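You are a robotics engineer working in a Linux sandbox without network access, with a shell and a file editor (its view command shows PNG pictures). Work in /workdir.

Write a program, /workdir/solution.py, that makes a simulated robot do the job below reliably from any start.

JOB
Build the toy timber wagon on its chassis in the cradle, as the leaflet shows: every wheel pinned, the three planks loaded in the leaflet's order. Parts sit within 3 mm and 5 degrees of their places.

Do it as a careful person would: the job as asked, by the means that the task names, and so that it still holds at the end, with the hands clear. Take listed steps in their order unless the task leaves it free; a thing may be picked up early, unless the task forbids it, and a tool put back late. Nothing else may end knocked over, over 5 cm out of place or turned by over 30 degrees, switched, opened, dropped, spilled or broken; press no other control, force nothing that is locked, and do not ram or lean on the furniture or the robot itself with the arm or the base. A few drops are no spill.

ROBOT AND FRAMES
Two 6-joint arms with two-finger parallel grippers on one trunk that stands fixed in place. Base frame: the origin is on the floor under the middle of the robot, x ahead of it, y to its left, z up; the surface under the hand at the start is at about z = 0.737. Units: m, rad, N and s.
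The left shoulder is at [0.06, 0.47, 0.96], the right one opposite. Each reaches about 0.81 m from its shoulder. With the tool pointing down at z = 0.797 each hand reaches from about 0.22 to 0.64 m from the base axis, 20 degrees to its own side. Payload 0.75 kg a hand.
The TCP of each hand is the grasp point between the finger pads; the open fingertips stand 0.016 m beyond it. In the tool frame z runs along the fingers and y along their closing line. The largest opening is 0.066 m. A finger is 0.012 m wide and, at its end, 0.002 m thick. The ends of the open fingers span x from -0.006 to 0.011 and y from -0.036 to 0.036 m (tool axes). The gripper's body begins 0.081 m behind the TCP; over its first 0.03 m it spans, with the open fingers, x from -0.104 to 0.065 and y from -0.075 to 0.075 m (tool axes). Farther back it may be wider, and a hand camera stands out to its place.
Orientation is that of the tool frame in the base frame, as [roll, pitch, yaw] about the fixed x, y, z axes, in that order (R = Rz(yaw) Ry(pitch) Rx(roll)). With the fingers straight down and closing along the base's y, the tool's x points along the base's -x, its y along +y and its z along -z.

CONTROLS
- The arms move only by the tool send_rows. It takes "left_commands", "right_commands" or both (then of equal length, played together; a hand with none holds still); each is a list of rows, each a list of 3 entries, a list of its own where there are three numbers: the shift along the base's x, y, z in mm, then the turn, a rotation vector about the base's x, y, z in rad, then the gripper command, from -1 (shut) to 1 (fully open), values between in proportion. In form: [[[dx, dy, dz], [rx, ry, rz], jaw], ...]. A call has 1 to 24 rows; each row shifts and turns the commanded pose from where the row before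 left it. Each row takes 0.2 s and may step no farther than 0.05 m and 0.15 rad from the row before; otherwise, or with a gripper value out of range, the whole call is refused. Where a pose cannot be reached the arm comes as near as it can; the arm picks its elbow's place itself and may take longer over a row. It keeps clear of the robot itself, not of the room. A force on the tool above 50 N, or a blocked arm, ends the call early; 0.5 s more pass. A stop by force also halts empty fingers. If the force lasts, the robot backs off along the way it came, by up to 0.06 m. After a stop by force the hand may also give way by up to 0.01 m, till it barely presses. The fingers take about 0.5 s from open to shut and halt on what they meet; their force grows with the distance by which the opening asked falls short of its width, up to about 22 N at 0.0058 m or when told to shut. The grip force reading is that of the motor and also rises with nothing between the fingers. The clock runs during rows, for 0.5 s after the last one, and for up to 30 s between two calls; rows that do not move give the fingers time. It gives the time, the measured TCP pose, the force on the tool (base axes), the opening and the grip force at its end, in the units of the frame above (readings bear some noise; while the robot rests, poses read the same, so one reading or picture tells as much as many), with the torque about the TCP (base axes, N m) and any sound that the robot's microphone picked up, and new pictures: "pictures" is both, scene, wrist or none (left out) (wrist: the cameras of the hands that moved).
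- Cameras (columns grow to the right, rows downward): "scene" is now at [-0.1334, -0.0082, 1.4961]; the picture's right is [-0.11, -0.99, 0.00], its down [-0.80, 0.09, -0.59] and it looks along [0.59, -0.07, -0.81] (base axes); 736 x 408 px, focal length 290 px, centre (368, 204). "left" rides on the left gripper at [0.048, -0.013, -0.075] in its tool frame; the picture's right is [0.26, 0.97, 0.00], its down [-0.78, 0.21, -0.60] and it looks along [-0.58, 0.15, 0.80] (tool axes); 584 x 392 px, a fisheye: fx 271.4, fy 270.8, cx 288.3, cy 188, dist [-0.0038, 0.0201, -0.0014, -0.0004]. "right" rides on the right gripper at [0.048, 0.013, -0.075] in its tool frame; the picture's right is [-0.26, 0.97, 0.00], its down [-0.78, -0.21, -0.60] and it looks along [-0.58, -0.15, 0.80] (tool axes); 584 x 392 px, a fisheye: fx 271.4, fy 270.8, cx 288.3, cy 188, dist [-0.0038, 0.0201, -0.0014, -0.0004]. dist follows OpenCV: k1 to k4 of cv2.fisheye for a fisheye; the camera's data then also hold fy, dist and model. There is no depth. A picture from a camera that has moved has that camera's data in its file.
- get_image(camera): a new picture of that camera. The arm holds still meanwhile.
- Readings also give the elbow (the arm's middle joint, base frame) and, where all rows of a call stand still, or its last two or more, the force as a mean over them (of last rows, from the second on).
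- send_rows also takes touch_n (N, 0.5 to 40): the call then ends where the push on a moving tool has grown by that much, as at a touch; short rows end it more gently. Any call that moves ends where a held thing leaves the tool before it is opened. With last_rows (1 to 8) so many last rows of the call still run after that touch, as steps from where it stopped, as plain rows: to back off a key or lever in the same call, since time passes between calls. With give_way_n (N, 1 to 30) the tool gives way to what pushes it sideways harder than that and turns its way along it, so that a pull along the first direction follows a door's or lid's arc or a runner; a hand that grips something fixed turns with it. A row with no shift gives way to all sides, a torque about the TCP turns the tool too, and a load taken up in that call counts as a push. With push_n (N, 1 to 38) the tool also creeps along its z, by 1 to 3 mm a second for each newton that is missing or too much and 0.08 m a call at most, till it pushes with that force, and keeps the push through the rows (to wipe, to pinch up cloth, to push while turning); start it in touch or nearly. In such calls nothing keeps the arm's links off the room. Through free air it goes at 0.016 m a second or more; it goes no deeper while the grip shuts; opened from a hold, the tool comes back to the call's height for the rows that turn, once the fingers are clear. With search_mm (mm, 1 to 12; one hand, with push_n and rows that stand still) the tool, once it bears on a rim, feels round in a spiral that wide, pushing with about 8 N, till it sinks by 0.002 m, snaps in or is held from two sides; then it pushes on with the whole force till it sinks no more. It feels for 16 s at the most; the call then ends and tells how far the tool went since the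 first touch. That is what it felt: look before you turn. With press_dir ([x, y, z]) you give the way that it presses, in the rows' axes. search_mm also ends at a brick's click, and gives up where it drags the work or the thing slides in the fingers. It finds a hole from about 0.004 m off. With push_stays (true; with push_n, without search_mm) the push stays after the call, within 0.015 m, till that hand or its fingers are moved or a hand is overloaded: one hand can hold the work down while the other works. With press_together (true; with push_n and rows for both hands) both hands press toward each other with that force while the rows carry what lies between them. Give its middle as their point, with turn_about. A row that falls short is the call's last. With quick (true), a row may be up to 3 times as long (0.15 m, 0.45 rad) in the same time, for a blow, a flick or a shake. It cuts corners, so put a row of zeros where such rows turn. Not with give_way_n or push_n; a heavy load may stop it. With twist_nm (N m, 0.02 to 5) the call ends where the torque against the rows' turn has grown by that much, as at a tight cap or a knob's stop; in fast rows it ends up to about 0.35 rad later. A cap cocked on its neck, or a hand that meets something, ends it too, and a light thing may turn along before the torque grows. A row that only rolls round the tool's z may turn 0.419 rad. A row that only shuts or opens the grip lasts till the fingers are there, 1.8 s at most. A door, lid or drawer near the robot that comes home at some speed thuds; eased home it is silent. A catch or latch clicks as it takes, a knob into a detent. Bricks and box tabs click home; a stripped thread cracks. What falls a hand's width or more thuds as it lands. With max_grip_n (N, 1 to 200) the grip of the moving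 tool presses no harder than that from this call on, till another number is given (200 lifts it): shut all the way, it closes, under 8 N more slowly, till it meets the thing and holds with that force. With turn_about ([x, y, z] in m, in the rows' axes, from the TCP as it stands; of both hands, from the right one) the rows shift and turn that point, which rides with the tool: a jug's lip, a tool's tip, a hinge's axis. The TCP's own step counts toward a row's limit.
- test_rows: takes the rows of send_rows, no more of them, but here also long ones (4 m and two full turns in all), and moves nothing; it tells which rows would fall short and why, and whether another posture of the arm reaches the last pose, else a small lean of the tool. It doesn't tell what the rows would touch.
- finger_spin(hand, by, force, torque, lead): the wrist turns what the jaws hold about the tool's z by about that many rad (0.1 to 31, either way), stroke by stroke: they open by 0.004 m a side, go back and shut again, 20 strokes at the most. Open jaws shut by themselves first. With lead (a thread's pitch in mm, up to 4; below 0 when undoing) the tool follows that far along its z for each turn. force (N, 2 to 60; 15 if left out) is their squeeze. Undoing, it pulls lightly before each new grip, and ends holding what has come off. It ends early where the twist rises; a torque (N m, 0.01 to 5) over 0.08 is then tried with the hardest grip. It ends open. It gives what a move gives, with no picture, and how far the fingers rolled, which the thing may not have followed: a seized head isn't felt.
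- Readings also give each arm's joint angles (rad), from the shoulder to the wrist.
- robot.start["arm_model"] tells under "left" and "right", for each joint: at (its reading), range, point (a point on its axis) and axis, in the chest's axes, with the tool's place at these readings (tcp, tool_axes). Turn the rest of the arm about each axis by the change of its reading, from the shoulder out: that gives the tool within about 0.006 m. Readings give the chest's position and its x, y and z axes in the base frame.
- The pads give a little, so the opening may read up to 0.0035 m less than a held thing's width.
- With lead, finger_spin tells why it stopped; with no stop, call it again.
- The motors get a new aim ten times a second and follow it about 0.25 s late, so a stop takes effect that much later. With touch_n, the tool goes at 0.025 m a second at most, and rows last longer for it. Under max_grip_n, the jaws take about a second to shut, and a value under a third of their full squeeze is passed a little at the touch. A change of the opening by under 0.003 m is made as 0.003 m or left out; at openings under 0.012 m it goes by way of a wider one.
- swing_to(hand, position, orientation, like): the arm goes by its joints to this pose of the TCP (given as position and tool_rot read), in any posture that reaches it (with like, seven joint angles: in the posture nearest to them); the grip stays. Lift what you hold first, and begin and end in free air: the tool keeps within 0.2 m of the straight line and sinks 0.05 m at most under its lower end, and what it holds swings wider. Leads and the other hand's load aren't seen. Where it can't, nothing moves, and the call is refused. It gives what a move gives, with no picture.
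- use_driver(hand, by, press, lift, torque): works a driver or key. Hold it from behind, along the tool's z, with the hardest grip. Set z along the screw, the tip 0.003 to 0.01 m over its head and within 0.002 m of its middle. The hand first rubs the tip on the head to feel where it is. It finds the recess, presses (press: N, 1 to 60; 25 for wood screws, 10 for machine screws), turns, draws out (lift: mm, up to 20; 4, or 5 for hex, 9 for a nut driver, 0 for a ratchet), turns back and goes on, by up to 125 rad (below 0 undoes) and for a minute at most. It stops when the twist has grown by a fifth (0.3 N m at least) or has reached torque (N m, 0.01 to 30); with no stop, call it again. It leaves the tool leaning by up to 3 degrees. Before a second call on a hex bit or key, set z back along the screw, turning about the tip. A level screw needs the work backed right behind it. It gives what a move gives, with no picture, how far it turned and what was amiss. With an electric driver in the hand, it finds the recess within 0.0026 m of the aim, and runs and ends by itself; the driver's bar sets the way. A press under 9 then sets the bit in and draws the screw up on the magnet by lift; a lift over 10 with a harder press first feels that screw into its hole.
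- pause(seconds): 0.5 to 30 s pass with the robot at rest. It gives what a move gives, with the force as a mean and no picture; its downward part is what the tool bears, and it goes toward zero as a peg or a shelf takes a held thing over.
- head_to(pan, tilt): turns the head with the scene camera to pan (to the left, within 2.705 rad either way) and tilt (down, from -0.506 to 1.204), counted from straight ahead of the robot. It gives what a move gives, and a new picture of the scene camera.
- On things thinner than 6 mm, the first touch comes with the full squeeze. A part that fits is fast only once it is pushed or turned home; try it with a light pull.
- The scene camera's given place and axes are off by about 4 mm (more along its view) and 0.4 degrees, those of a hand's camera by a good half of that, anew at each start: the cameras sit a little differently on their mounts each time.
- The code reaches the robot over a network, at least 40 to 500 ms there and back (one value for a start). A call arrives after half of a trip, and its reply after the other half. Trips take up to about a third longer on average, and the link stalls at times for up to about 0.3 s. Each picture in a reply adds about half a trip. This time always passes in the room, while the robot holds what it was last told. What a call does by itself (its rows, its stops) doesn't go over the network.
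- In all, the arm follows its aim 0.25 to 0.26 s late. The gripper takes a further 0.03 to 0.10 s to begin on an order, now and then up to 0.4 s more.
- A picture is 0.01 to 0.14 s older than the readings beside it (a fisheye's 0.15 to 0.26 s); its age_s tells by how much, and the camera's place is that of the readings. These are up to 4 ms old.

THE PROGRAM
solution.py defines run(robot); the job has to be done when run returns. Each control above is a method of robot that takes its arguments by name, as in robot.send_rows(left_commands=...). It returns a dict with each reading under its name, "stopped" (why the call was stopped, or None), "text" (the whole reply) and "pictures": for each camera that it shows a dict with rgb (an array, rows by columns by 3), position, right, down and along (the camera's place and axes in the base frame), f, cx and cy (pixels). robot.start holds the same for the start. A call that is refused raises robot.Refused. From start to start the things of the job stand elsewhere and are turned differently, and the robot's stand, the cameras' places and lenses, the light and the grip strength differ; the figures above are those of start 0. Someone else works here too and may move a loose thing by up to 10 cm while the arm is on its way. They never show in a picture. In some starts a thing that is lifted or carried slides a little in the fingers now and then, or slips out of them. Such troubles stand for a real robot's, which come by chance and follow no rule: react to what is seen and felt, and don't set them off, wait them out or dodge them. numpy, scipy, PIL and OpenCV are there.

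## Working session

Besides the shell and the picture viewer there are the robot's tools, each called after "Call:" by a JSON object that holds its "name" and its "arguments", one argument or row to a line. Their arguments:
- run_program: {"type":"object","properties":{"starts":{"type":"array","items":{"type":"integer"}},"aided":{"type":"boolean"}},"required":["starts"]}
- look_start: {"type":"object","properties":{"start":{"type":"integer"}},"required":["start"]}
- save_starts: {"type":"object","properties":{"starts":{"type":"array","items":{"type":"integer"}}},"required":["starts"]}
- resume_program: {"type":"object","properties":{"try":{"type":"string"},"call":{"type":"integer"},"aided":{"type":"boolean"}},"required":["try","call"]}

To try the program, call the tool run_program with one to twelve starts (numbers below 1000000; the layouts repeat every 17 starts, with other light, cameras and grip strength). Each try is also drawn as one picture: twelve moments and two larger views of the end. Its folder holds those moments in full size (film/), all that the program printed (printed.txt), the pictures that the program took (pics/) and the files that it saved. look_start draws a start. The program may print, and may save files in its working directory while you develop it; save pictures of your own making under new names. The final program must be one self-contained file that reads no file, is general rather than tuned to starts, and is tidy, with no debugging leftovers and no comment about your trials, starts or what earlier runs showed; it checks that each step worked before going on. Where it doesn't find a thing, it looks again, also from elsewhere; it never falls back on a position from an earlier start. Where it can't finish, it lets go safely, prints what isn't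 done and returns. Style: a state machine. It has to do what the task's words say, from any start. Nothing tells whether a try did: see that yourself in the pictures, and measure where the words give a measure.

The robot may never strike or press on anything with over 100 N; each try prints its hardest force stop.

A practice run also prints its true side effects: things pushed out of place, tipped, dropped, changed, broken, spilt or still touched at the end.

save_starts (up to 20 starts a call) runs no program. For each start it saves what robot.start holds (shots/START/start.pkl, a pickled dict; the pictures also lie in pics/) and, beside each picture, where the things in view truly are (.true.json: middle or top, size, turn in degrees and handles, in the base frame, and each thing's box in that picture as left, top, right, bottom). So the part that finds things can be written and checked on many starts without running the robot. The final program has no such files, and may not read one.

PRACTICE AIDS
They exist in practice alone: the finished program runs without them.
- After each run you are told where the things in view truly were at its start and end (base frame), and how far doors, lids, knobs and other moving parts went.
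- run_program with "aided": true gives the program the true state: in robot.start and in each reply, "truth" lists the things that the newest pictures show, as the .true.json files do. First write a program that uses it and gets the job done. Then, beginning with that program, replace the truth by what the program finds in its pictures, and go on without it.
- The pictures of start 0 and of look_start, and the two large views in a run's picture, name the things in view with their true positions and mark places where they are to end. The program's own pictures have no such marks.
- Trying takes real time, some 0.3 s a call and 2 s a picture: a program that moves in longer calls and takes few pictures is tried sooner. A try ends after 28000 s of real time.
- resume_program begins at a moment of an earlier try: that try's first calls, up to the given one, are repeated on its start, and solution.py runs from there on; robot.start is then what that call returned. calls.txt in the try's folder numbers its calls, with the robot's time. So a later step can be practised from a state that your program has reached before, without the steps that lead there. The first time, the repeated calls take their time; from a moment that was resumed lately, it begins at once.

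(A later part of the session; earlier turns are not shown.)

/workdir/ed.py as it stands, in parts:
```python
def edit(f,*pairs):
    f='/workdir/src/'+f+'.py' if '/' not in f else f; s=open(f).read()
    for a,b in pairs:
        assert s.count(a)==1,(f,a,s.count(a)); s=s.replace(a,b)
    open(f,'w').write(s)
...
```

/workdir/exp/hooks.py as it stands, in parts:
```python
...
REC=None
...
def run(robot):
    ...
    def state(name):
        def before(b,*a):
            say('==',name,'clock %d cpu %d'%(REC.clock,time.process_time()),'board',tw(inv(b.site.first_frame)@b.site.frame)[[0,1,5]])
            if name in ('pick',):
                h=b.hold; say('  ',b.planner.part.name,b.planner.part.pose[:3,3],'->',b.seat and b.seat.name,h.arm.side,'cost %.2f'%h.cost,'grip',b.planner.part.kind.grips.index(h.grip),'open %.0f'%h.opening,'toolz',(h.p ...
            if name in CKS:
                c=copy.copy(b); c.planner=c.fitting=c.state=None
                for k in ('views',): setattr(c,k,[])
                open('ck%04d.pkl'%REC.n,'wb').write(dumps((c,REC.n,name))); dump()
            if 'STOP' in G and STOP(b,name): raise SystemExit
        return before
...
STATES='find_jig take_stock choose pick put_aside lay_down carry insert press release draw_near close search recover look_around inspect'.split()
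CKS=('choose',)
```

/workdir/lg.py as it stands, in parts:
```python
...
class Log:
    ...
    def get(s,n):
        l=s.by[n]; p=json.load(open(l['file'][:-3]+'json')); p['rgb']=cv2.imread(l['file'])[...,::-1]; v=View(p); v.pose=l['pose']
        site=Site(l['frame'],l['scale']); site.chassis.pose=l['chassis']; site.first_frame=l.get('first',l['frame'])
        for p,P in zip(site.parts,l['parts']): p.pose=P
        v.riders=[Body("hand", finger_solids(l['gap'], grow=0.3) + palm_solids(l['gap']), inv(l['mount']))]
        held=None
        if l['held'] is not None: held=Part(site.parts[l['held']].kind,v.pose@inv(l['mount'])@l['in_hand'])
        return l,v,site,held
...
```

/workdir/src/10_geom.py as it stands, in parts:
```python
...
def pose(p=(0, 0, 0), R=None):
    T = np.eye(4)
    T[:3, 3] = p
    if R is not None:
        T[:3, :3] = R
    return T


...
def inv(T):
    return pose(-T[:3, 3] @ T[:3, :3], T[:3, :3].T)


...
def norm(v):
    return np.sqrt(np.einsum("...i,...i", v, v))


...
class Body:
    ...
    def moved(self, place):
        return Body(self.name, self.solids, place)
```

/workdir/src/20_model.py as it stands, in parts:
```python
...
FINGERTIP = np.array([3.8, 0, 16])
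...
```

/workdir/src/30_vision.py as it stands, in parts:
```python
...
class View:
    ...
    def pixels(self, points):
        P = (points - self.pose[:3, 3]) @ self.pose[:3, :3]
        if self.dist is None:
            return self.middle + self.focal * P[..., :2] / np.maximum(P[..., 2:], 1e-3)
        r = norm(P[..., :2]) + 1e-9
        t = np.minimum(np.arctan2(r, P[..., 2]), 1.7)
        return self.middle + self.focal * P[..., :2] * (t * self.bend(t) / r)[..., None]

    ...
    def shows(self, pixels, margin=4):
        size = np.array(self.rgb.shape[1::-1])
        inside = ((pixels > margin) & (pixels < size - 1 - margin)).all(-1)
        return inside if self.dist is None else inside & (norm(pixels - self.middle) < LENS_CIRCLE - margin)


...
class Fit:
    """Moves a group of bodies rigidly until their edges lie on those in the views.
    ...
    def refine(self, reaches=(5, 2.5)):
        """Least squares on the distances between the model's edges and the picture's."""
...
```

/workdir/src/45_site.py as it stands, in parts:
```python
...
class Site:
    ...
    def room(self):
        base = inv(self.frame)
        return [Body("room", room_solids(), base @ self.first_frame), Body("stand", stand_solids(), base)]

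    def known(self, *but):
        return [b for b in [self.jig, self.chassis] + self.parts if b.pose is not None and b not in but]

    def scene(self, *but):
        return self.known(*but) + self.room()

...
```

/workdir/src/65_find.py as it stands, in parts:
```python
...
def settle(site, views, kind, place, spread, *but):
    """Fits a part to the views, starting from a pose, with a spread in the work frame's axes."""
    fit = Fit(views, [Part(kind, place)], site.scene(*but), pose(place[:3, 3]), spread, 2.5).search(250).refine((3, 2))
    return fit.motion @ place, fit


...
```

```bash
cd /workdir && cat src/70_plan.py src/75_handle.py src/80_board.py
```

```text
# ---------------------------------------------------------------- choosing how to hold a part

class Hold:
    """An arm's grip on a part at some place, with the opening that the fingers have room for there."""

    def __init__(self, cost=np.inf, arm=None, grip=None, place=None, opening=None):
        self.cost, self.arm, self.grip, self.place, self.opening = cost, arm, grip, place, opening


def cheapest(holds):
    return min(holds, key=lambda hold: hold.cost, default=Hold())


def crowding(relief, arm, tools, opening):
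    """The cost of how near the open hand comes to other things. The fingertips may touch the ground."""
    points = hand_skin(arm.sign, round(opening))
    behind = FINGERTIP[2] - points[:, 2]
    room = relief.clearance(apply(tools, points) + np.outer(np.maximum(3.5 - behind / 8, 0), Z))
    return 3 * ramp((room / (1.5 + 0.045 * behind)).min(1), 2.2, 0.3)


def best_hold(arm, kind, grip, place, relief):
    """The best of the part's turns for holding it at a place with a grip."""
    places, best = place @ kind.turns, Hold()
    places = places[(places @ grip.pose)[:, 2, 2] < -0.2]
    tools = places @ grip.pose
    cost = arm.strain(tools) + 4 * tools[:, 2, 1] ** 2 + 0.6 * tools[:, 2, 0] ** 2
    places, cost = places[cost < np.inf], cost[cost < np.inf]
    for play, extra in ((13, 0), (9, 0.3), (5, 0.9)) if len(cost) else ():
        total = cost + extra + crowding(relief, arm, places @ grip.pose, grip.width + play)
        best = cheapest([best, Hold(total.min(), arm, grip, places[total.argmin()], grip.width + play)])
        if best.cost < cost.min() + extra + 0.3:
            break
    return best


def lanes(site):
    """The room that the wheels which are still to be fitted need on their way onto the axles."""
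    return [Body(seat.name, box("room", (-r - 4, r + 4), (-r, r), (-14, seat.depth + 27)), site.home(seat))
            for seat in site.empty() if "wheel" in seat.name for r in seat.kind.half[:1]]


def free_spots(site, part):
    """The roomiest points on the board, one in each of some regions that both arms can reach."""
    relief = Relief(site.scene(part) + lanes(site), 4, (0,))
    room = cv2.distanceTransform(np.uint8(abs(relief.layers[..., 0]) < 1), cv2.DIST_L2, 5) * relief.cell
    spots = []
    for (x0, x1), (y0, y1) in itertools.product(((-150, -60), (-60, 90)), ((-170, -30), (-30, 170))):
        grid = np.mgrid[x0:x1:4, y0:y1:4, 0:1].reshape(3, -1).T
        free = room[tuple(relief.cells(grid).T)]
        spots.append((free.max(), grid[free.argmax()]))
    return [(free, spot) for free, spot in sorted(spots, key=first, reverse=True)[:3] if free > 18]


class Planner:
    """Weighs the ways of getting one part to a seat, straight or by way of the board."""

    def __init__(self, site, arms, part, seats):
        self.site, self.arms, self.part, self.kind = site, arms, part, part.kind
        self.relief = Relief(site.scene(part))
        self.fitting = {(arm, grip): grip.cost + cheapest(self.hold(arm, grip, site.home(seat)) for seat in seats).cost
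                        for arm in arms for grip in self.kind.grips if grip.cost < np.inf}

    def hold(self, arm, grip, place):
        hold = best_hold(arm, self.kind, grip, place, self.relief)
        hold.cost += 0.7 * self.part.failed_grips.count((arm, grip))
        return hold

    def to_fit(self, place):
        """The best hold on the part at a place from which it can go straight into its seat."""
        holds = [self.hold(arm, grip, place) for (arm, grip), cost in self.fitting.items() if cost < np.inf]
        for hold in holds:
            hold.cost += self.fitting.get((hold.arm, hold.grip), 0)
        return cheapest(holds)

    def stages(self):
        """Places at which the part may be put down, each with the cost of going on from there."""
        kind, others = self.kind, self.site.known(self.part)
        stages = [(0, berth) for berth in kind.berths if all(norm((b.pose - berth)[:3, 3]) > 35 for b in others)]
        for (free, spot), (number, rest) in itertools.product(free_spots(self.site, self.part), enumerate(kind.stands)):
            for yaw in range(0, 45 if kind.round and abs(rest[2, 2]) > 0.9 else 360, 45):
                place = pose(spot) @ turn(Z, yaw) @ rest
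                hull = apply(place, kind.hull)
                if self.relief.above(hull)[:, -3].min() > -1:
                    stages.append((3 * number + 2 * ramp(free - norm(hull[:, :2] - spot[:2]).max(), 20, -12), place))
        return sorted([(cost + min(self.to_fit(place).cost, 12), place) for cost, place in stages], key=first)[:12]

    def to_put_down(self, arm, grip):
        best = Hold()
        for onward, place in self.stages:
            if onward < best.cost:
                hold = self.hold(arm, grip, place)
                hold.cost += onward
                best = cheapest([best, hold])
        return best

    def to_shift(self):
        """The best hold on the part for putting it down at a better place."""
        holds = [self.hold(arm, grip, self.part.pose) for arm in self.arms for grip in self.kind.grips]
        best = Hold()
        for hold in sorted(holds, key=lambda hold: hold.cost):
            if self.stages and hold.cost + self.stages[0][0] < best.cost:
                hold.cost += self.to_put_down(hold.arm, hold.grip).cost
                best = cheapest([best, hold])
        return best


# ---------------------------------------------------------------- handling a part

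def sight(arm, part, shift, twist):
    """Looks at a part that lies near the hand and corrects its pose."""
    if not confirm(arm.site, [look(arm, part)], part, shift, twist):
        part.lose(part.pose)
        raise Setback(f"the {part.name} is not where it was")


def watch(arm, creep=0.01):
    """Looks where the hand is, and whether the part has slid in it."""
    if arm.gap < 1:
        raise Setback(f"the {arm.held.name} has slipped out")
    view, held = look(arm), arm.held.moved(None)
    bare, held.pose = copy.copy(view), arm.load
    bare.riders = view.riders[:1]

    def fit(slip, turned=0):
        spread = (slip, min(slip, 0.4), slip, min(slip, 1), 3 * slip, min(slip, 1))
        trial = Fit([bare], [held], arm.site.scene(), arm.tool @ pose(FINGERTIP - 6 * Z), spread, 2.5)
        trial.twist[4] = turned * DEG
        return (trial.search(250) if slip > 1 else trial).refine((3, 2))

    best = fit(creep)
    for slide in ((2, 0), (7, 0), (7, 30), (7, -30), (7, 60), (7, -60), (14, 0)):
        best = max((best.found + 0.1, best), (lambda slid: (slid.found, slid))(fit(*slide)), key=first)[1]
        if best.found > 0.7:
            break
    if best.found < 0.45:
        raise Setback(f"the {held.name} does not show in the fingers")
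    arm.in_hand = inv(arm.tool) @ best.motion @ held.pose
    return view


def go_by_wagon(arm, view):
    """Takes the hand's place from the wagon alone."""
    track_wagon(arm.site, [view])
    wagon = arm.site.wagon()
    fit = Fit([view], wagon, arm.site.scene(*wagon), arm.tool, (2, 1.5, 1.5, 0.3, 0.3, 0.3), 3).search(200)
    if fit.refine((3, 2)).found > 0.5:
        view.pose = inv(fit.motion) @ view.pose
        arm.seen_at(view.pose @ inv(arm.mount))
    return view


def backed(tool, height):
    """The tool drawn upward in the plane of its pads."""
    return pose(unit(Z - tool[2, 1] * tool[:3, 1]) * height) @ tool


def take_hold(part, hold):
    arm, grip, part.pose = hold.arm, hold.grip, hold.place
    sunk = apply(part.pose, part.kind.hull)[:, 2].max() - apply(part.pose @ grip.pose, FINGERTIP)[2] + 3
    arm.jaw, play = hold.opening, (hold.opening - grip.width) / 2
    arm.travel(pose(18 * Z) @ backed(part.pose @ grip.pose, sunk))
    sight(arm, part, 6, 12)
    arm.reach(backed(part.pose @ grip.pose, sunk), (5, 0.5 * play, 5))
    sight(arm, part, 2, 4)
    arm.reach(part.pose @ grip.pose, (3, 0.7 * play, 2), free=False)
    seen = (inv(arm.tool) @ part.pose @ grip.pose)[:3, 3] * (1, 0, 1)
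    arm.grip(0)
    if not -5 < arm.gap - grip.width < 3:
        raise Setback(f"the fingers did not close on the {part.name}")
    arm.held, arm.in_hand, part.pose = part, pose(seen) @ inv(grip.pose), None


def let_go(arm, opening):
    """Opens the fingers and draws them off what they held."""
    if arm.held:
        arm.held.pose, arm.held = arm.load, None
    arm.grip(opening)
    arm.move(backed(arm.tool, 32), pace=4, free=False)


def put_down(hold):
    arm, part = hold.arm, hold.arm.held
    arm.travel(pose(30 * Z) @ hold.place @ inv(arm.in_hand))
    for height in (13, -0.5):
        watch(arm)
        arm.move(pose(height * Z) @ hold.place @ inv(arm.in_hand), pace=4, free=height > 0)
    let_go(arm, hold.opening)
    part.pose = hold.place
    sight(arm, part, 5, 12)


def check_seat(site, view, seat, part):
    """Sees how a part sits in its seat. Tells whether it showed there; it counts as seated if it is home."""
    home = site.home(seat)
    spread = np.r_[0.1 + 4 * abs(home[:3, 2]), 0.5, 0.5, 0.5] if seat.kind.round else (3, 1, 2, 0.5, 0.5, 1)
    guess = home @ pose(max(site.offset(seat, part.pose)[1], 0) * Z)
    place, fit = settle(site, [view], part.kind, guess, spread, part)
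    if fit.found > 0.45:
        part.unseat()
        part.pose = place
        aside, height = site.offset(seat, place)
        if aside < 2.3 and height < 1.8:
            part.seat, seat.part = seat, part
    return fit.found > 0.45


class Fitting:
    """Guides the part in a hand into its seat."""

    def __init__(self, seat, hold):
        self.seat, self.arm, self.site, self.opening = seat, hold.arm, hold.arm.site, hold.opening
        self.turned = inv(self.site.home(seat)) @ seat.kind.aligned(self.site.home(seat), hold.place)

    def tool(self, height, aside=ORIGIN):
        return self.site.home(self.seat) @ pose(height * Z + aside) @ self.turned @ inv(self.arm.in_hand)

    def measure(self):
        go_by_wagon(self.arm, watch(self.arm))
        return self.site.offset(self.seat, self.arm.load)

    def wriggle(self, start, end, circle, force=0):
        """Moves the part along its seat's axis, circling a little, so that it finds its way and does not jam."""
        steps = np.linspace(0, 1, int(abs(start - end) / 2.5) + (10 if circle else 3))[1:]
        goals = [self.tool(start + (end - start) * t, circle * np.sin(np.pi * t) ** 0.5 * (rot(1.1 * i * Z) @ X))
                 for i, t in enumerate(steps)]
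        self.arm.move(*goals, free=False, push=-force * self.site.home(self.seat)[:3, 2])

    def approach(self):
        self.arm.travel(pose(22 * Z) @ self.tool(self.seat.depth + 6))
        self.measure()

    def enter(self, circle):
        """Lines the part up and lets its nose feel for the hole. Tells whether it went in."""
        depth, lead = self.seat.depth, self.seat.chamfer + 4
        self.arm.reach(self.tool(depth + 3), (1.8, 1.3, 1.8))
        self.wriggle(depth + 1, depth - lead, circle)
        aside, height = self.measure()
        if aside < 1.5 and not self.site.entered(self.seat, self.arm.load):
            self.wriggle(height - 2, height - 7, 1)
            self.measure()
        return self.site.entered(self.seat, self.arm.load)

    def drive_home(self):
        aside, height = self.site.offset(self.seat, self.arm.load)
        for force, circle in ((1, 0), (3, 0.7), (7, 1), (12, 1)):
            self.wriggle(height, 0, circle, force)
            aside, height = self.measure()
            if height < 1.1 and aside < 1.8:
                break

    def withdraw(self):
        height = self.site.offset(self.seat, self.arm.load)[1]
        if height < self.seat.depth + 3:
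            way = self.site.home(self.seat)[:3, 2] * (self.seat.depth + 5 - height)
            self.arm.move(pose(way) @ self.arm.tool, pace=3, free=False)


# ---------------------------------------------------------------- sliding the jig board
# The arms cannot work on the far end of the chassis unless the board lies close in front of the robot.

def working_place(site):
    """The nearest place for the board at which both arms reach all of it and the bench still carries it."""
    x, y = site.frame[:2, 3]
    farthest = max(apply(site.frame, berth[:3, 3])[0] for part in site.parts for berth in part.kind.berths)
    shift = np.array([min(470 - x, 605 - farthest, 0), np.clip(y, 15, 35) - y, 0]) @ site.frame[:3, :3]
    return site.frame @ pose(np.clip(shift, (-150, -160, 0), (0, 160, 0)))


def way_to(site, goal):
    """How far the board's ends are from where they would be at some place."""
    ends = np.outer(BOARD_Y, Y)
    return norm(apply(goal, ends) - apply(site.frame, ends)).max()


def best_handle(arm, motion):
    """The best hold on one of the fixtures on the arm's side of the board, for a motion of the board."""
    site, holds = arm.site, []
    handles = [(x, 205 * arm.sign, 3, 30) for x in (-126, -100, -74, -30)]
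    handles += [(x, PIN_RACK, 11, 26) for x in RACK_X if arm.sign < 0]
    relief = Relief(site.scene())
    for (*tip, width), slant, play in itertools.product(handles, range(-15, 46, 15), (14, 9)):
        grip = Grip(np.array(tip) * site.scale, slanted(slant), Y, width * site.scale, 0)
        cost = (arm.strain(np.array([grip.pose, motion @ grip.pose])).sum() + (slant / 60) ** 2 + 3 / play
                + crowding(relief, arm, grip.pose[None], grip.width + play)[0] + abs(abs(tip[1]) - 205) / 200)
        holds.append(Hold(cost, arm, grip, pose(), grip.width + play))
    return cheapest(holds)


def take_handle(hold):
    arm, tool = hold.arm, hold.grip.pose
    arm.jaw = hold.opening
    arm.travel(backed(tool, 70), alone=False)
    for height in (22, 0):
        look(arm)
        arm.reach(backed(tool, height), (4, 2.5, 2.5), free=height > 0)
    arm.grip(0)
    if not -5 < arm.gap - hold.grip.width < 3:
        raise Setback(f"the {arm.side} hand got no hold of the jig")


def pull(site, arms, motion):
    """Moves both hands with the board. Its new place follows from where they get to."""
    before = np.array([arm.tool[:3, 3] for arm in arms])
    shares = ease(int(norm(apply(motion, before) - before).max() / 3) + 4)
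    rows = {arm: arm.rows(arm.straight([blend(pose(), motion, share) @ arm.tool for share in shares], 50),
                          3 * unit(apply(motion, start) - start)) for arm, start in zip(arms, before)}
    try:
        play(rows)
        play({arm: arm.rows([arm.q]) for arm in arms})
    finally:
        after = np.array([arm.tool[:3, 3] for arm in arms])
        yaw = np.cross(unit(before[1] - before[0]), unit(after[1] - after[0]))[2]
        site.frame = site.frame @ pose((after - before).mean(0) * (1, 1, 0)) @ about(before.mean(0), rot(yaw * Z))


def slide_board(site, arms, goal):
    """Takes the board by its fixtures with both hands and slides it over the bench to a place."""
    holds = [best_handle(arm, inv(site.frame) @ goal) for arm in arms]
    if max(hold.cost for hold in holds) == np.inf:
        raise Setback("no hold on the jig is within reach")
    for arm in arms:
        arm.rest()
    for hold in holds:
        take_handle(hold)
    for _ in range(3):
        if way_to(site, goal) > 4:
            pull(site, arms, inv(site.frame) @ goal)
    for hold in holds:
        let_go(hold.arm, hold.opening)
        look(hold.arm)
```

```bash
cd /workdir && cat src/90_main.py; cat lg.py ed.py show.sh dev.py
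```

```text
# ---------------------------------------------------------------- the state machine

class Builder:
    """Each state is a method that does one step, checks it, and returns the next state."""
    PATIENCE, MOST_PICKS, MOST_SEARCHES = 12, 70, 3

    def __init__(self, robot):
        self.robot, self.site = robot, Site(pose((500, 0, BOARD_LEVEL)), USUAL_SCALE)
        self.arms = right, left = [Arm(robot, side, self.site) for side in ("right", "left")]
        right.other, left.other = left, right
        self.seat = self.part = self.hold = self.planner = self.fitting = None
        self.surveyed = self.drawn = self.closing = False
        self.setbacks = self.picks = self.inspections = 0
        self.state = self.find_jig

    def run(self):
        while self.state:
            try:
                self.state = self.state()
            except (Setback, self.robot.Refused) as trouble:
                print("Setback:", trouble)
                self.setbacks += 1
                self.state = self.recover if self.setbacks < self.PATIENCE + 5 else self.report

    # Finding things

    def find_jig(self):
        for arm in self.arms:
            arm.swing_aside()
        rough = rough_site(View(self.robot.get_image(camera="scene")["pictures"]["scene"]))
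        for pan in (0, 0.35, -0.35):
            rough = rough or rough_site(View(self.robot.head_to(pan=pan, tilt=0.9)["pictures"]["scene"]))
        if not rough:
            raise Setback("the jig is not in sight")
        self.site.set_up(rough.frame, rough.scale)
        return self.take_stock

    def take_stock(self):
        views = survey(self.site, self.arms)
        track_wagon(self.site, views)
        check_stands(self.site, views)
        self.surveyed = True
        Search(self.site, self.arms).scan(views)
        return self.choose

    def search(self):
        Search(self.site, self.arms).tour(self.part)
        return self.choose

    # Deciding what comes next

    def choose(self):
        site, self.hold, self.fitting = self.site, None, None
        if not site.empty():
            return self.inspect
        seat = site.empty()[0]
        for self.part in site.lost():
            needed = self.part.kind is seat.kind and not site.loose(seat.kind)
            if self.part.searches < (self.MOST_SEARCHES if needed else 1):
                return self.search
        if not site.loose(seat.kind) or self.picks > self.MOST_PICKS:
            return self.close
        for part in self.in_the_way():
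            self.planner, self.seat = Planner(site, self.arms, part, site.empty(part.kind)), None
            self.hold = self.planner.to_shift()
            if self.hold.cost < np.inf:
                return self.pick
        return self.plan if self.drawn else self.draw_near

    def in_the_way(self):
        """The loose parts that would not ride on the board or, once it is near, lie where a wheel has to pass."""
        site, relief = self.site, Relief(lanes(self.site), 4, (0,))
        for part in site.loose():
            hull = apply(part.pose, part.kind.hull)
            begun = any(site.entered(seat, part.pose) for seat in site.empty(part.kind))
            if (relief.above(hull).min() < 0 and not begun) if self.drawn else hull[:, 2].min() < -4:
                yield part

    def plan(self):
        """Picks the part for the next seat, and whether it goes there straight or is put down for another grip."""
        site, seat = self.site, self.site.empty()[0]
        parts = [part for part in site.loose(seat.kind) if site.entered(seat, part.pose)] or site.loose(seat.kind)
        planners, plans = [Planner(site, self.arms, part, [seat]) for part in parts], []
        for planner in planners:
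            hold = planner.to_fit(planner.part.pose)
            plans.append((hold.cost + norm((planner.part.pose - seat.place)[:3, 3]) / 200, hold, planner, seat))
        if min(map(first, plans)) > 4 + min(planners[0].fitting.values()):
            plans += [(hold.cost + 5, hold, planner, None) for planner in planners for hold in [planner.to_shift()]]
        cost, hold, self.planner, self.seat = min(plans, key=first)
        if cost == np.inf:
            raise Setback(f"no way was found to fit the {seat.name}")
        self.hold = hold
        return self.pick

    # Moving the board

    def draw_near(self):
        site, goal = self.site, working_place(self.site)
        if way_to(site, goal) > 15:
            left_behind = list(self.in_the_way())
            slide_board(site, self.arms, goal)
            for part in left_behind:
                part.pose = inv(site.frame) @ site.first_frame @ part.pose
            recheck(site, self.arms, [part for part in site.loose() if not part.kind.berths])
        self.drawn = True
        return self.choose

    def close(self):
        """Puts the board back where it was and takes the hands away."""
        self.closing, self.hold = True, None
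        if way_to(self.site, self.site.first_frame) > 15:
            slide_board(self.site, self.arms, self.site.first_frame)
        for arm in self.arms:
            arm.rest()
        return self.report

    # Moving a part

    def pick(self):
        arm, self.part, self.picks = self.hold.arm, self.planner.part, self.picks + 1
        take_hold(self.part, self.hold)
        if self.seat and self.site.entered(self.seat, arm.load) and self.site.offset(self.seat, arm.load)[1] > 1:
            self.fitting = Fitting(self.seat, self.hold)
            return self.press
        arm.move(pose(25 * Z) @ arm.tool, pace=5, free=False)
        watch(arm, 0.3)
        return self.carry if self.seat else self.put_aside

    def present_grip(self):
        grip = copy.copy(self.hold.grip)
        grip.pose = inv(self.hold.arm.in_hand)
        return grip

    def put_aside(self):
        hold = self.planner.to_put_down(self.hold.arm, self.present_grip())
        if hold.cost == np.inf:
            return self.lay_down
        put_down(hold)
        return self.choose

    def lay_down(self):
        """Lowers a part that sits badly in the fingers onto a free spot and lets it find its own rest."""
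        arm, part = self.hold.arm, self.part
        places = [level(spot, yaw * DEG) @ turn(Y, 180 - tilt) @ arm.in_hand for _, spot in free_spots(self.site, part)
                  for yaw in range(-90, 91, 30) for tilt in (0, 20, 40)]
        tools = np.array([pose((1 - apply(place, part.kind.hull)[:, 2].min()) * Z) @ place for place in places])
        tools = tools @ inv(arm.in_hand)
        tools[:, 2, 3] = np.maximum(tools[:, 2, 3], FINGERTIP[2] + 2)
        tool = tools[(arm.strain(tools) + np.arange(len(tools)) / 20).argmin()]
        arm.travel(pose(40 * Z) @ tool)
        arm.move(tool, pace=4, free=False)
        let_go(arm, arm.gap + 14)
        part.lose(part.pose)
        return self.choose

    def carry(self):
        hold = self.planner.hold(self.hold.arm, self.present_grip(), self.site.home(self.seat))
        if hold.cost == np.inf:
            return self.put_aside
        fitting = Fitting(self.seat, hold)
        fitting.approach()
        self.fitting = fitting
        return self.insert

    def insert(self):
        for circle in (0.6, 1, 1.5, 2):
            if self.fitting.enter(circle):
                return self.press
        raise Setback(f"the {self.seat.name} does not go in")

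    def press(self):
        self.fitting.drive_home()
        return self.release

    def release(self):
        arm, part = self.hold.arm, self.part
        let_go(arm, self.fitting.opening)
        if not check_seat(self.site, go_by_wagon(arm, look(arm, part)), self.seat, part):
            self.view_seats([(self.seat, part)])
        if not part.seat:
            raise Setback(f"the {self.seat.name} is not home")
        self.setbacks = 0
        return self.choose

    # Checking and recovering

    def view_seats(self, pairs):
        """Looks at parts in their seats from several sides. One that shows from none counts as lost."""
        for lean, arm in itertools.product((0, 20, -20), self.arms):
            if pairs:
                middle = np.mean([part.pose[:3, 3] for _, part in pairs], 0)
                for view in look_at([arm], middle + 30 * arm.sign * Y, 210, lean):
                    go_by_wagon(arm, view)
                    pairs = [(seat, part) for seat, part in pairs
                             if seat.place[1, 3] * arm.sign < -40 or not check_seat(self.site, view, seat, part)]
        for _, part in pairs:
            part.lose(part.pose)

    def inspect(self):
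        self.inspections += 1
        self.view_seats([(seat, seat.part) for seat in self.site.seats])
        return self.choose if self.site.empty() and self.inspections < 3 else self.close

    def recover(self):
        """After a setback: tries again with what is still in a hand, or else frees the hands and looks afresh."""
        fitting, self.fitting = self.fitting, None
        if self.hold:
            self.part.failed_grips.append((self.hold.arm, self.hold.grip))
        for arm in self.arms:
            if arm.held and arm.gap > 1 and self.setbacks < self.PATIENCE + 2:
                if fitting:
                    fitting.withdraw()
                steps = (self.carry if self.seat else self.put_aside, self.put_aside, self.lay_down)
                return steps[2 if self.setbacks >= self.PATIENCE else (self.setbacks - 1) % 3]
            if arm.held:
                arm.held.lose(arm.load)
                arm.held = None
            if arm.jaw == 0:
                let_go(arm, arm.gap + 12)
        if self.closing or self.setbacks >= self.PATIENCE:
            return self.close
        if not self.surveyed:
            return self.find_jig
        return self.look_around if self.setbacks % 2 == 0 else self.choose

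    def look_around(self):
        recheck(self.site, self.arms, self.site.loose())
        self.view_seats([(seat, seat.part) for seat in self.site.seats if seat.part])
        return self.choose

    def report(self):
        undone = [seat.name for seat in self.site.empty()]
        print("Not done: " + ", ".join(undone) if undone else "The wagon is built.")


def run(robot):
    Builder(robot).run()
from dev import *
class Log:
    def __init__(s,d):
        s.d=d if '/' in d else 'runs/'+d; s.L=pickle.load(open(s.d+'/log.pkl','rb'))
        for h in ('left','right'):
            F=sorted(glob.glob(f'{s.d}/pics/*_{h}.png'),key=lambda f:int(f.split('/')[-1].split('_')[0])); own=[l for l in s.L if l['side']==h]
            for l,f in zip(own,F[1:]): l['file']=f
        s.by={l['n']:l for l in s.L}
    def get(s,n):
        l=s.by[n]; p=json.load(open(l['file'][:-3]+'json')); p['rgb']=cv2.imread(l['file'])[...,::-1]; v=View(p); v.pose=l['pose']
        site=Site(l['frame'],l['scale']); site.chassis.pose=l['chassis']; site.first_frame=l.get('first',l['frame'])
        for p,P in zip(site.parts,l['parts']): p.pose=P
        v.riders=[Body("hand", finger_solids(l['gap'], grow=0.3) + palm_solids(l['gap']), inv(l['mount']))]
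        held=None
        if l['held'] is not None: held=Part(site.parts[l['held']].kind,v.pose@inv(l['mount'])@l['in_hand'])
        return l,v,site,held
    def show(s,n,k=2,r=None,raw=False,at=None):
        l,v,site,held=s.get(n); c=v.pixels(apply(v.pose@inv(l['mount']),FINGERTIP+5*Z) if at is None else np.array(at,float))
        return overlay(v,[] if raw else site.known()+([held] if held else []),site.room(),k=k,crop=r and (c,r))
if __name__=='__main__':
    # lg.py run cols k radius n...   (n with r suffix = raw)
    g=Log(sys.argv[1]); N=sys.argv[5:]
    mont([g.show(int(n.rstrip('r')),float(sys.argv[3]),int(sys.argv[4]) or None,n.endswith('r')) for n in N],cols=int(sys.argv[2]),k=1,labels=N)
def edit(f,*pairs):
    f='/workdir/src/'+f+'.py' if '/' not in f else f; s=open(f).read()
    for a,b in pairs:
        assert s.count(a)==1,(f,a,s.count(a)); s=s.replace(a,b)
    open(f,'w').write(s)
def cut(f,a,b,new):
    f='/workdir/src/'+f+'.py' if '/' not in f else f; s=open(f).read(); i=s.index(a); j=s.index(b,i) if b else len(s); open(f,'w').write(s[:i]+new+s[j:])
#!/bin/bash
# show.sh run from to [exclude-regex]
awk -v a=$2 -v b=$3 '$1>=a && $1<=b' /workdir/runs/$1/dev.txt | grep -v "${4:-truth}" | sed 's/trim \[[^]]*\]//; s/  */ /g; s/\[ /[/g; s/ \]/]/g' | cut -c1-170
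import glob, pickle, json, time, sys
def load(g,upto='99'):
    for f in sorted(glob.glob('/workdir/src/*.py')):
        if f.split('/')[-1][:2]<=upto: exec(compile(open(f).read(),f,'exec'),g)
load(globals())
from mont import mont
np.set_printoptions(precision=2,suppress=True,linewidth=200)
def overlay(view,bodies,others=(),k=2,spacing=3,crop=None,flip=True):
    im=cv2.resize(view.rgb[...,::-1].astype(np.uint8),None,fx=k,fy=k,interpolation=cv2.INTER_CUBIC)
    if bodies:
      e=Edges(view,bodies,others,spacing)
      if len(e.points):
        uv=view.pixels(e.points); off,w=e.match(uv,2.5)
        for p,o,ww in zip(uv,off,w):
            c=(0,255,0) if ww>0.1 and abs(o)<1.2 else (255,0,255)
            cv2.circle(im,tuple(int(round(x*16)) for x in (p+0.5)*k-0.5),14,c,-1,cv2.LINE_AA,4)
    if crop is not None:
        (u,v),r=crop; u=int(np.clip(u,r,view.rgb.shape[1]-r)); v=int(np.clip(v,r,view.rgb.shape[0]-r))
        im=im[int((v-r)*k):int((v+r)*k),int((u-r)*k):int((u+r)*k)]
    return im[::-1,::-1] if view.dist is not None and flip else im
```

```bash
cd /workdir && python3 - <<'E'
from ed import *
edit('/workdir/exp/hooks.py',("            if 'STOP' in G and STOP(b,name): raise SystemExit","            if 'STOP' in G and STOP(b,name) or REC.clock>LIMIT: raise SystemExit"),("CKS=('choose',)","CKS=('choose',); LIMIT=2000"))
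E
./show.sh 013_start6 400 670 'mv \|truth' | grep -v "ident\|look_at" | head -120; mkdir -p data/logs; cp -r runs/013_* data/logs/; du -sh data/logs
```

```text
402 watch 0.84/700 0.90/221 0.90/219 fix [1.6 -1.1 0.1] inhand [-0.4 0.1 -0.1 0.1 -0.1 0.2] gap 20.0 F [1. -2. 0.]
402 wagon x 1.1 0.85/457 0.89/268
402 off [0.5 0.2 0.3 0.1 -0.1 0.5] depth 11.6 0.86/584
402 == press clock 1068 cpu 95 board [-35.2 28. 2.]
404 watch 0.89/741 0.90/223 0.92/228 fix [0.1 -0.8 0.4] inhand [-0.4 0.1 -0.1 0.1 -0.1 0.2] gap 20.0 F [0.3 -0.2 8.2]
404 off [-0.2 -0.3 0.4 0.1 0.4 0.2] depth 11.6 0.90/581
404 == release clock 1071 cpu 96 board [-35.2 28. 2.]
407 seat front bolster 0.91/295 True [-0.2 -0.7 -0.4 -2. -0.1 0.5] True true-seen [4.3 0.7 0.3] tilt 0
407 == choose clock 1078 cpu 96 board [-35.2 28. 2.]
407 == pick clock 1078 cpu 102 board [-35.2 28. 2.]
407 stake [-67.5 -327.2 39.5] -> rear left stake right cost 2.41 grip 10 open 23 toolz [9.6 0. -2.7]
412 ## SETBACK the stake is not where it was
412 == recover clock 1104 cpu 103 board [-35.2 28. 2.]
412 == choose clock 1104 cpu 103 board [-35.2 28. 2.]
412 == search clock 1104 cpu 103 board [-35.2 28. 2.]
576 == choose clock 1572 cpu 173 board [-35.2 28. 2.]
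576 == pick clock 1572 cpu 178 board [-35.2 28. 2.]
576 stake [19.5 -327.9 39.7] -> rear left stake right cost 2.62 grip 8 open 23 toolz [-2.5 7.8 -5.8]
580 sight 0.87/359 0.59/25 fix [-0.8 -1.4 -1.6] d [0.2 -0.2 -0.2] [0. -0.4 0.] rel [-36.1 2.2 26.5] F [-3.5 0.3 -0.2] true-seen [5.1 1.3 -0.4] tilt 0
582 sight 0.85/379 0.57/28 fix [-0.9 -1.4 -1.8] d [-0. 0.1 0.] [0.2 -0. 0.] rel [-24.2 0. 17.1] F [-1.9 0.4 0.5] true-seen [4.9 1.4 -0.4] tilt 0
586 watch 0.85/366 0.85/38 0.88/41 fix [-1. -1.4 -1.7] inhand [-1.8 0.3 1.4 0.1 0.3 0.1] gap 8.4 F [3.3 -0.9 -2.6]
586 == carry clock 1599 cpu 178 board [-35.2 28. 2.]
589 watch 0.94/456 0.89/44 0.93/46 fix [0.1 -1. -1.3] inhand [-1.8 0.3 1.4 0.1 0.3 0.1] gap 8.4 F [-4.5 -2.7 -0.4]
589 off [1.2 -0.3 41.2 0.1 0. -0.1] depth 14.5 1.00/46
589 == insert clock 1608 cpu 179 board [-35.2 28. 2.]
592 watch 0.91/501 0.86/43 0.89/46 fix [1.4 -0.6 -1.] inhand [-1.8 0.3 1.4 0.1 0.3 0.1] gap 8.4 F [-2. -1.6 0.3]
592 off [0.3 0.6 7.4 -0.2 -0.1 0.5] depth 14.5 0.82/79
592 == press clock 1615 cpu 180 board [-35.2 28. 2.]
594 watch 0.87/536 0.81/43 0.97/52 fix [0.1 -0.2 0.7] inhand [-1.6 0.2 1.2 0. 2.2 0.1] gap 8.4 F [-0.9 0.6 3.7]
594 off [-0. 0.2 0.9 1.3 -1.1 -0.1] depth 14.5 0.79/96
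594 == release clock 1619 cpu 180 board [-35.2 28. 2.]
597 seat rear left stake 0.81/72 True [-0.1 0. -1. -0. -0.5 -0.] True true-seen [3. -0.2 0.9] tilt 0
597 == choose clock 1625 cpu 181 board [-35.2 28. 2.]
597 == pick clock 1625 cpu 182 board [-35.2 28. 2.]
597 stake [-23.8 -327.5 39.5] -> rear right stake right cost 1.65 grip 8 open 23 toolz [-2.5 7.8 -5.7]
600 sight 0.93/357 0.54/24 fix [-0.9 -1.3 -1.5] d [-0. 0.4 0.2] [-0.4 -0.7 -0.] rel [-37.9 2.6 25.5] F [-3.1 0.4 1.2] true-seen [5.5 1.1 -0.2] tilt 0
602 sight 0.91/377 0.69/34 fix [-1. -1.3 -1.4] d [0.1 0.1 -0.] [0.1 -0. -0.1] rel [-23.1 1.1 16.9] F [-2.3 0.2 1.] true-seen [5.4 1.1 -0.2] tilt 0
606 watch 0.91/364 0.86/40 0.87/40 fix [-1.3 -1.3 -1.5] inhand [-0.1 0.1 -0.3 0. 0.1 0.1] gap 8.1 F [1.7 -0.5 -2.3]
606 == carry clock 1645 cpu 183 board [-35.2 28. 2.]
609 watch 0.84/452 0.90/55 0.88/54 fix [0.8 -0.6 0.2] inhand [-0.1 0.1 -0.3 0. 0.1 0.1] gap 8.1 F [-3. -2.2 0.5]
609 off [2.1 -0.8 41.5 -0.3 0.5 0.3] depth 14.5 0.72/120
609 == insert clock 1653 cpu 183 board [-35.2 28. 2.]
612 watch 0.87/699 0.91/64 0.95/67 fix [0.1 -0.2 -0.2] inhand [-0.1 0.1 -0.3 0. 0.1 0.1] gap 8.1 F [-2.9 -3. 1.4]
612 off [-0.1 -0.2 5.7 -0.4 -0.5 -0.] depth 14.5 0.87/372
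612 == press clock 1660 cpu 184 board [-35.2 28. 2.]
614 watch 0.83/639 0.84/57 0.86/58 fix [0.4 -0.6 0.] inhand [-0.1 0.1 -0.3 0. 0.1 0.1] gap 8.1 F [1. -0.6 0.8]
614 off [1.5 -0.5 0.2 -0.2 -0.2 -0.1] depth 14.5 0.81/345
614 == release clock 1664 cpu 185 board [-35.2 28. 2.]
617 seat rear right stake 0.18/13 False [1.7 -0.4 0.2 -0.2 -0.2 -0.1] False true-seen [4.5 1.4 -0.3] tilt 0
620 seat rear right stake 0.19/7 False [2. -0.4 0.2 -0.2 -0.2 -0.1] False true-seen [4.5 1.4 -0.3] tilt 0
624 seat rear right stake 0.88/42 True [0. 0. 0.5 -0.1 0.1 -0.] True true-seen [6.6 0.9 -0.6] tilt 0
624 == choose clock 1695 cpu 187 board [-35.2 28. 2.]
624 == pick clock 1695 cpu 188 board [-35.2 28. 2.]
624 stake [-111.1 -327.6 39.3] -> front left stake right cost 0.84 grip 2 open 23 toolz [4. -2.9 -8.7]
628 sight 0.87/244 0.62/30 fix [-0.8 -0.3 -0.] d [0.1 0. 0.] [0.4 -0.5 0.] rel [19.7 1.9 37.] F [-0.3 -0.9 1.4] true-seen [6.1 0.5 -0.] tilt 0
630 sight 0.85/246 0.74/36 fix [-0.4 0.2 -0.] d [-0.1 0.1 0.] [0.1 -0. -0.] rel [11.9 -0.3 20.5] F [0.9 0.1 0.7] true-seen [6.1 0.5 -0.] tilt 0
634 watch 0.86/252 0.66/28 0.54/34 0.52/35 0.56/35 0.42/14 0.20/11 0.36/13 0.15/13 fix [-0.7 0.1 -0.1] inhand [-1.1 0.3 -1.2 -0.2 -1.1 0.1] gap 8.4 F [0. 0.2 -1.8]
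634 == carry clock 1721 cpu 188 board [-35.2 28. 2.]
637 watch 0.92/895 0.51/19 0.35/24 0.30/20 0.30/24 0.26/17 0.51/19 0.65/26 0.41/43 fix [-0.5 -0.1 1.2] inhand [-2.3 0. 3.4 0.3 -7.5 -0.] gap 8.4 F [-2.1 -3.4 -0.3]
637 off [4. 5.7 40.1 5. -4.4 0.1] depth 14.5 0.89/675
637 == insert clock 1731 cpu 189 board [-35.2 28. 2.]
642 watch 0.83/816 0.48/18 0.80/52 fix [-0.5 -0. 1.4] inhand [-2.6 -0.2 0.5 0.5 0.7 -0.1] gap 8.4 F [-0.7 -1.7 2.2]
642 off [-4.8 -4.5 13.8 -5.9 5.1 0.1] depth 14.5 0.76/626
646 watch 0.80/783 0.40/12 0.34/10 0.39/16 0.52/18 0.25/9 0.51/19 0.45/19 0.29/11 fix [-0.4 0.2 1.4] inhand [-4.9 -0.2 -1.7 0.9 -13.6 -0.] gap 8.4 F [-3.4 -4.6 -0.1]
646 off [9.3 11. 13.8 10.6 -10. -0.] depth 14.5 0.74/601
646 ## SETBACK the right arm cannot go straight there
646 == recover clock 1749 cpu 191 board [-35.2 28. 2.]
647 == carry clock 1752 cpu 191 board [-35.2 28. 2.]
647 == put_aside clock 1752 cpu 191 board [-35.2 28. 2.]
647 == lay_down clock 1752 cpu 192 board [-35.2 28. 2.]
652 == choose clock 1769 cpu 192 board [-35.2 28. 2.]
652 == search clock 1769 cpu 192 board [-35.2 28. 2.]
483M	data/logs
```

```bash
cd /workdir && python3 lg.py 013_start6 4 2.2 95 412r 580r 634r 637r 412 580 634 637 617r 620r 646r 630r
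```

```text
(no output)
```

View /workdir/v/a.png

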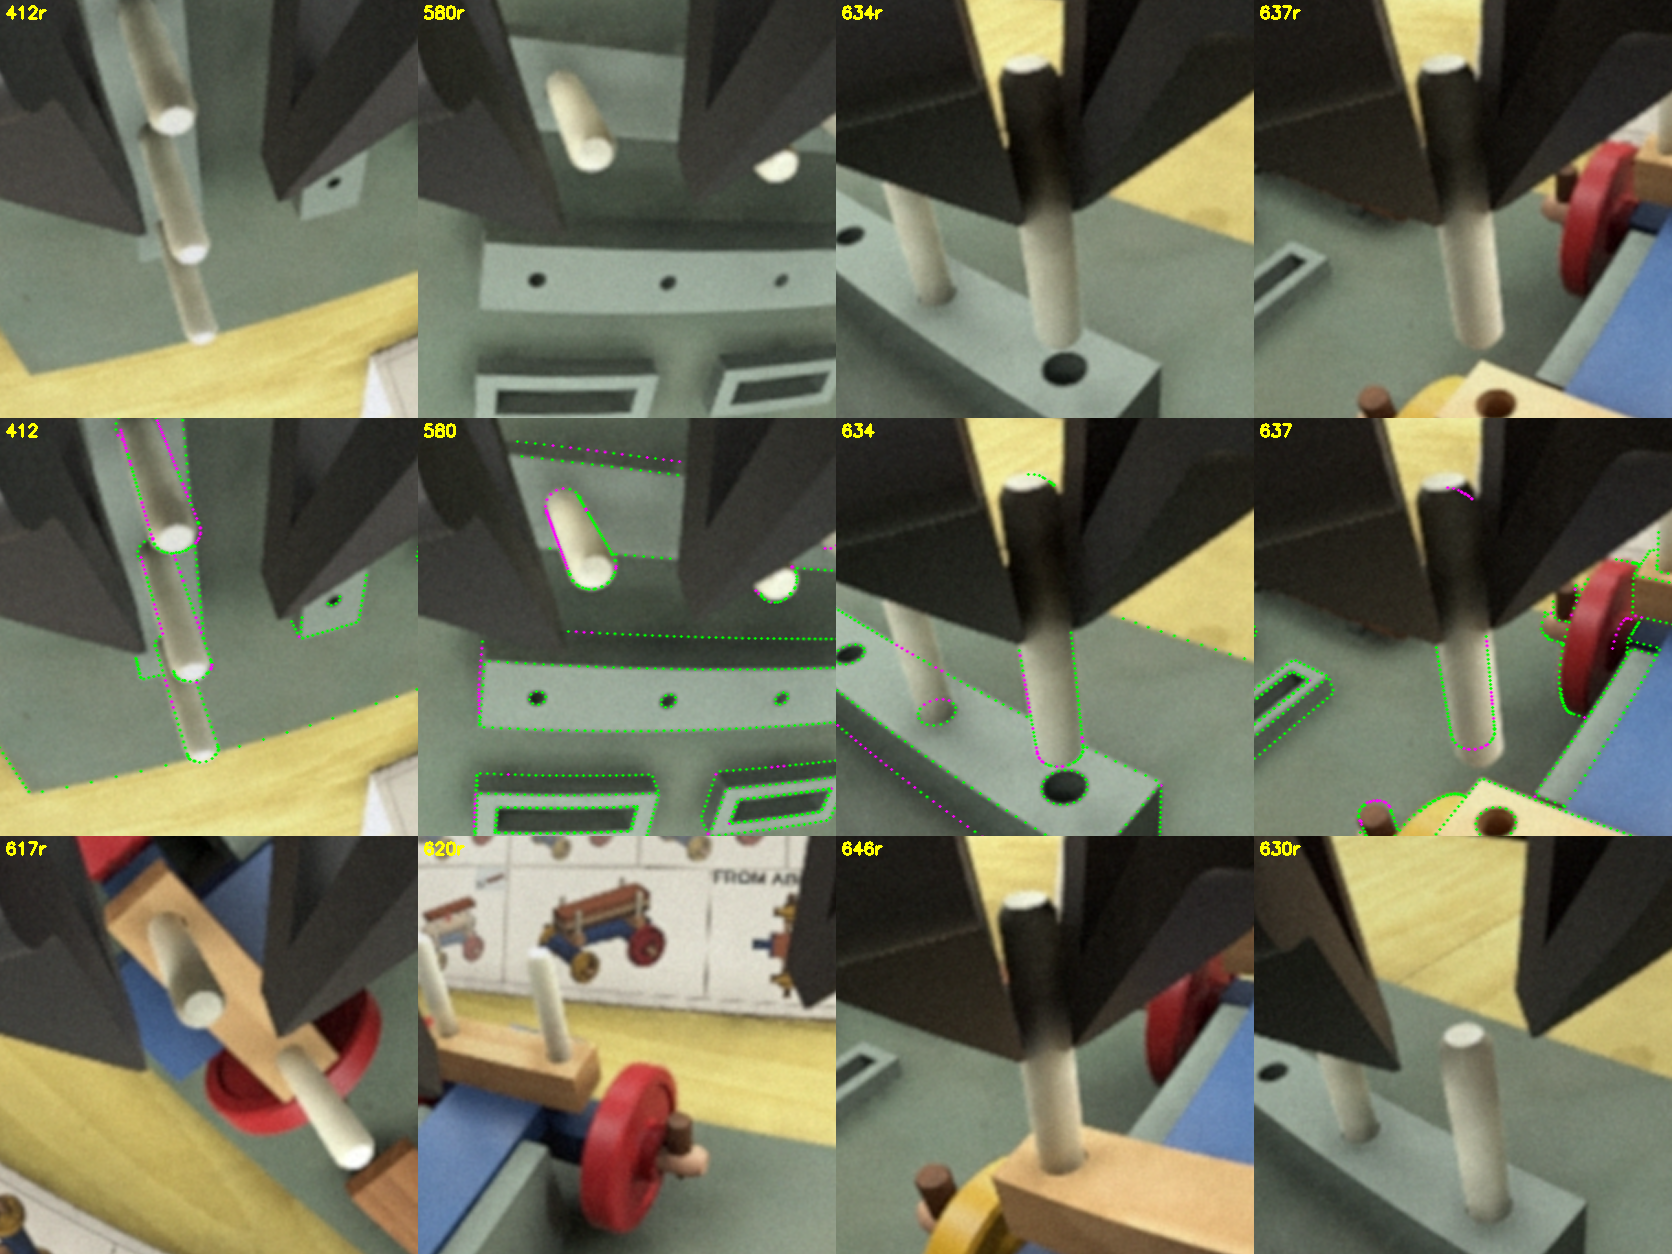

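```bash
cd /workdir && cat > bm.py <<'E'
# benchmark: found at true vs false poses, per kind
from lg import *
import collections
R=collections.defaultdict(list); rng=np.random.default_rng(1); t0=time.time()
for run,top in (('013_start6',650),('013_start15',392),('013_start14',330)):
    g=Log('data/logs/'+run)
    N=[l['n'] for l in g.L if l['n']<top and l['n']>50 and 'file' in l]
    N=[n for n in N if not (run=='013_start6' and 420<n<570)]
    for n in N:
        l,v,site,held=g.get(n)
        st=held is not None and held.name=='stake'
        if not st and rng.random()>0.45: continue
        tool=v.pose@inv(l['mount'])
        if held and not (run=='013_start6' and n in (637,646)):
            f=Fit([v],[held],site.scene(),tool@pose(FINGERTIP-6*Z),[.3,.3,.3,.3,1,.3],2.5).refine((3,2))
            R['held '+held.name].append((f.found,f.count,0,run,n))
        if held: v.riders.append(held.moved(inv(v.pose)@held.pose))
        f=Fit([v],site.known(),site.room(),tool,[1]*3+[.3]*3).refine(); 
        v2=copy.copy(v); v2.pose=pose(rng.normal(0,12,3))@v.pose; f2=Fit([v2],site.known(),site.room(),tool,[1]*3+[.3]*3).refine()
        R['scene'].append((f.found,f.count,f2.found,run,n))
        for p in site.parts:
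            if p.pose is None or norm(p.pose[:3,3]-v.pose[:3,3])>230 or not v.shows(v.pixels(p.pose[:3,3]),30): continue
            if p.name!='stake' and rng.random()>0.35: continue
            P,f=settle(site,[v],p.kind,p.pose,(2,2,.6,2,2,4),p)
            if f.count/max(f.found,.01)<15: continue
            a=rng.random()*6.3; Q=pose(20*np.array([np.cos(a),np.sin(a),0]))@p.pose
            _,f2=settle(site,[v],p.kind,Q,(3,3,.6,2,2,8))
            R[p.name].append((f.found,f.count,f2.found*(f2.count>5),run,n))
for k,r in sorted(R.items()):
    a=np.array([x[:3] for x in r]); print('%-18s n=%3d true'%(k,len(r)),np.percentile(a[:,0],[3,10,25,50]),'false',np.percentile(a[:,2],[50,90,97]),[(x[3][9:],x[4]) for x in sorted(r)[:3]])
print(time.time()-t0)
E
python3 bm.py
```

```text
bolster            n= 23 true [0.85 0.88 0.94 0.99] false [0.15 0.56 0.67] [('6', 399), ('14', 51), ('14', 97)]
dark plank         n=  6 true [0.93 0.95 0.99 0.99] false [0.22 0.82 0.94] [('6', 162), ('14', 148), ('15', 129)]
held bolster       n= 14 true [0.92 0.94 0.94 0.98] false [0. 0. 0.] [('6', 402), ('15', 331), ('6', 108)]
held large wheel   n= 20 true [0.77 0.84 0.89 0.9 ] false [0. 0. 0.] [('6', 197), ('6', 203), ('15', 175)]
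held linchpin      n= 22 true [0.79 0.86 0.92 0.98] false [0. 0. 0.] [('14', 218), ('15', 319), ('15', 239)]
held small wheel   n=  8 true [0.77 0.78 0.82 0.87] false [0. 0. 0.] [('6', 145), ('6', 151), ('15', 141)]
held stake         n= 17 true [0.73 0.77 0.83 0.87] false [0. 0. 0.] [('6', 634), ('15', 384), ('6', 642)]
large wheel        n= 24 true [0.79 0.83 0.84 0.88] false [0.04 0.39 0.97] [('15', 359), ('14', 150), ('15', 115)]
linchpin           n= 23 true [0.81 0.85 0.92 0.97] false [0.   0.4  0.72] [('6', 252), ('6', 277), ('6', 374)]
pale plank         n=  2 true [0.9  0.9  0.92 0.95] false [0.39 0.71 0.76] [('6', 85), ('14', 79)]
reddish plank      n=  1 true [0.83 0.83 0.83 0.83] false [0.34 0.34 0.34] [('14', 79)]
scene              n=159 true [0.76 0.82 0.85 0.88] false [0.17 0.57 0.9 ] [('15', 331), ('6', 203), ('15', 162)]
small wheel        n= 22 true [0.72 0.81 0.88 0.92] false [0.1  0.78 0.88] [('6', 347), ('6', 343), ('15', 232)]
stake              n= 48 true [0.28 0.56 0.64 0.73] false [0.14 0.35 0.46] [('6', 606), ('6', 600), ('15', 148)]
54.725226402282715
```

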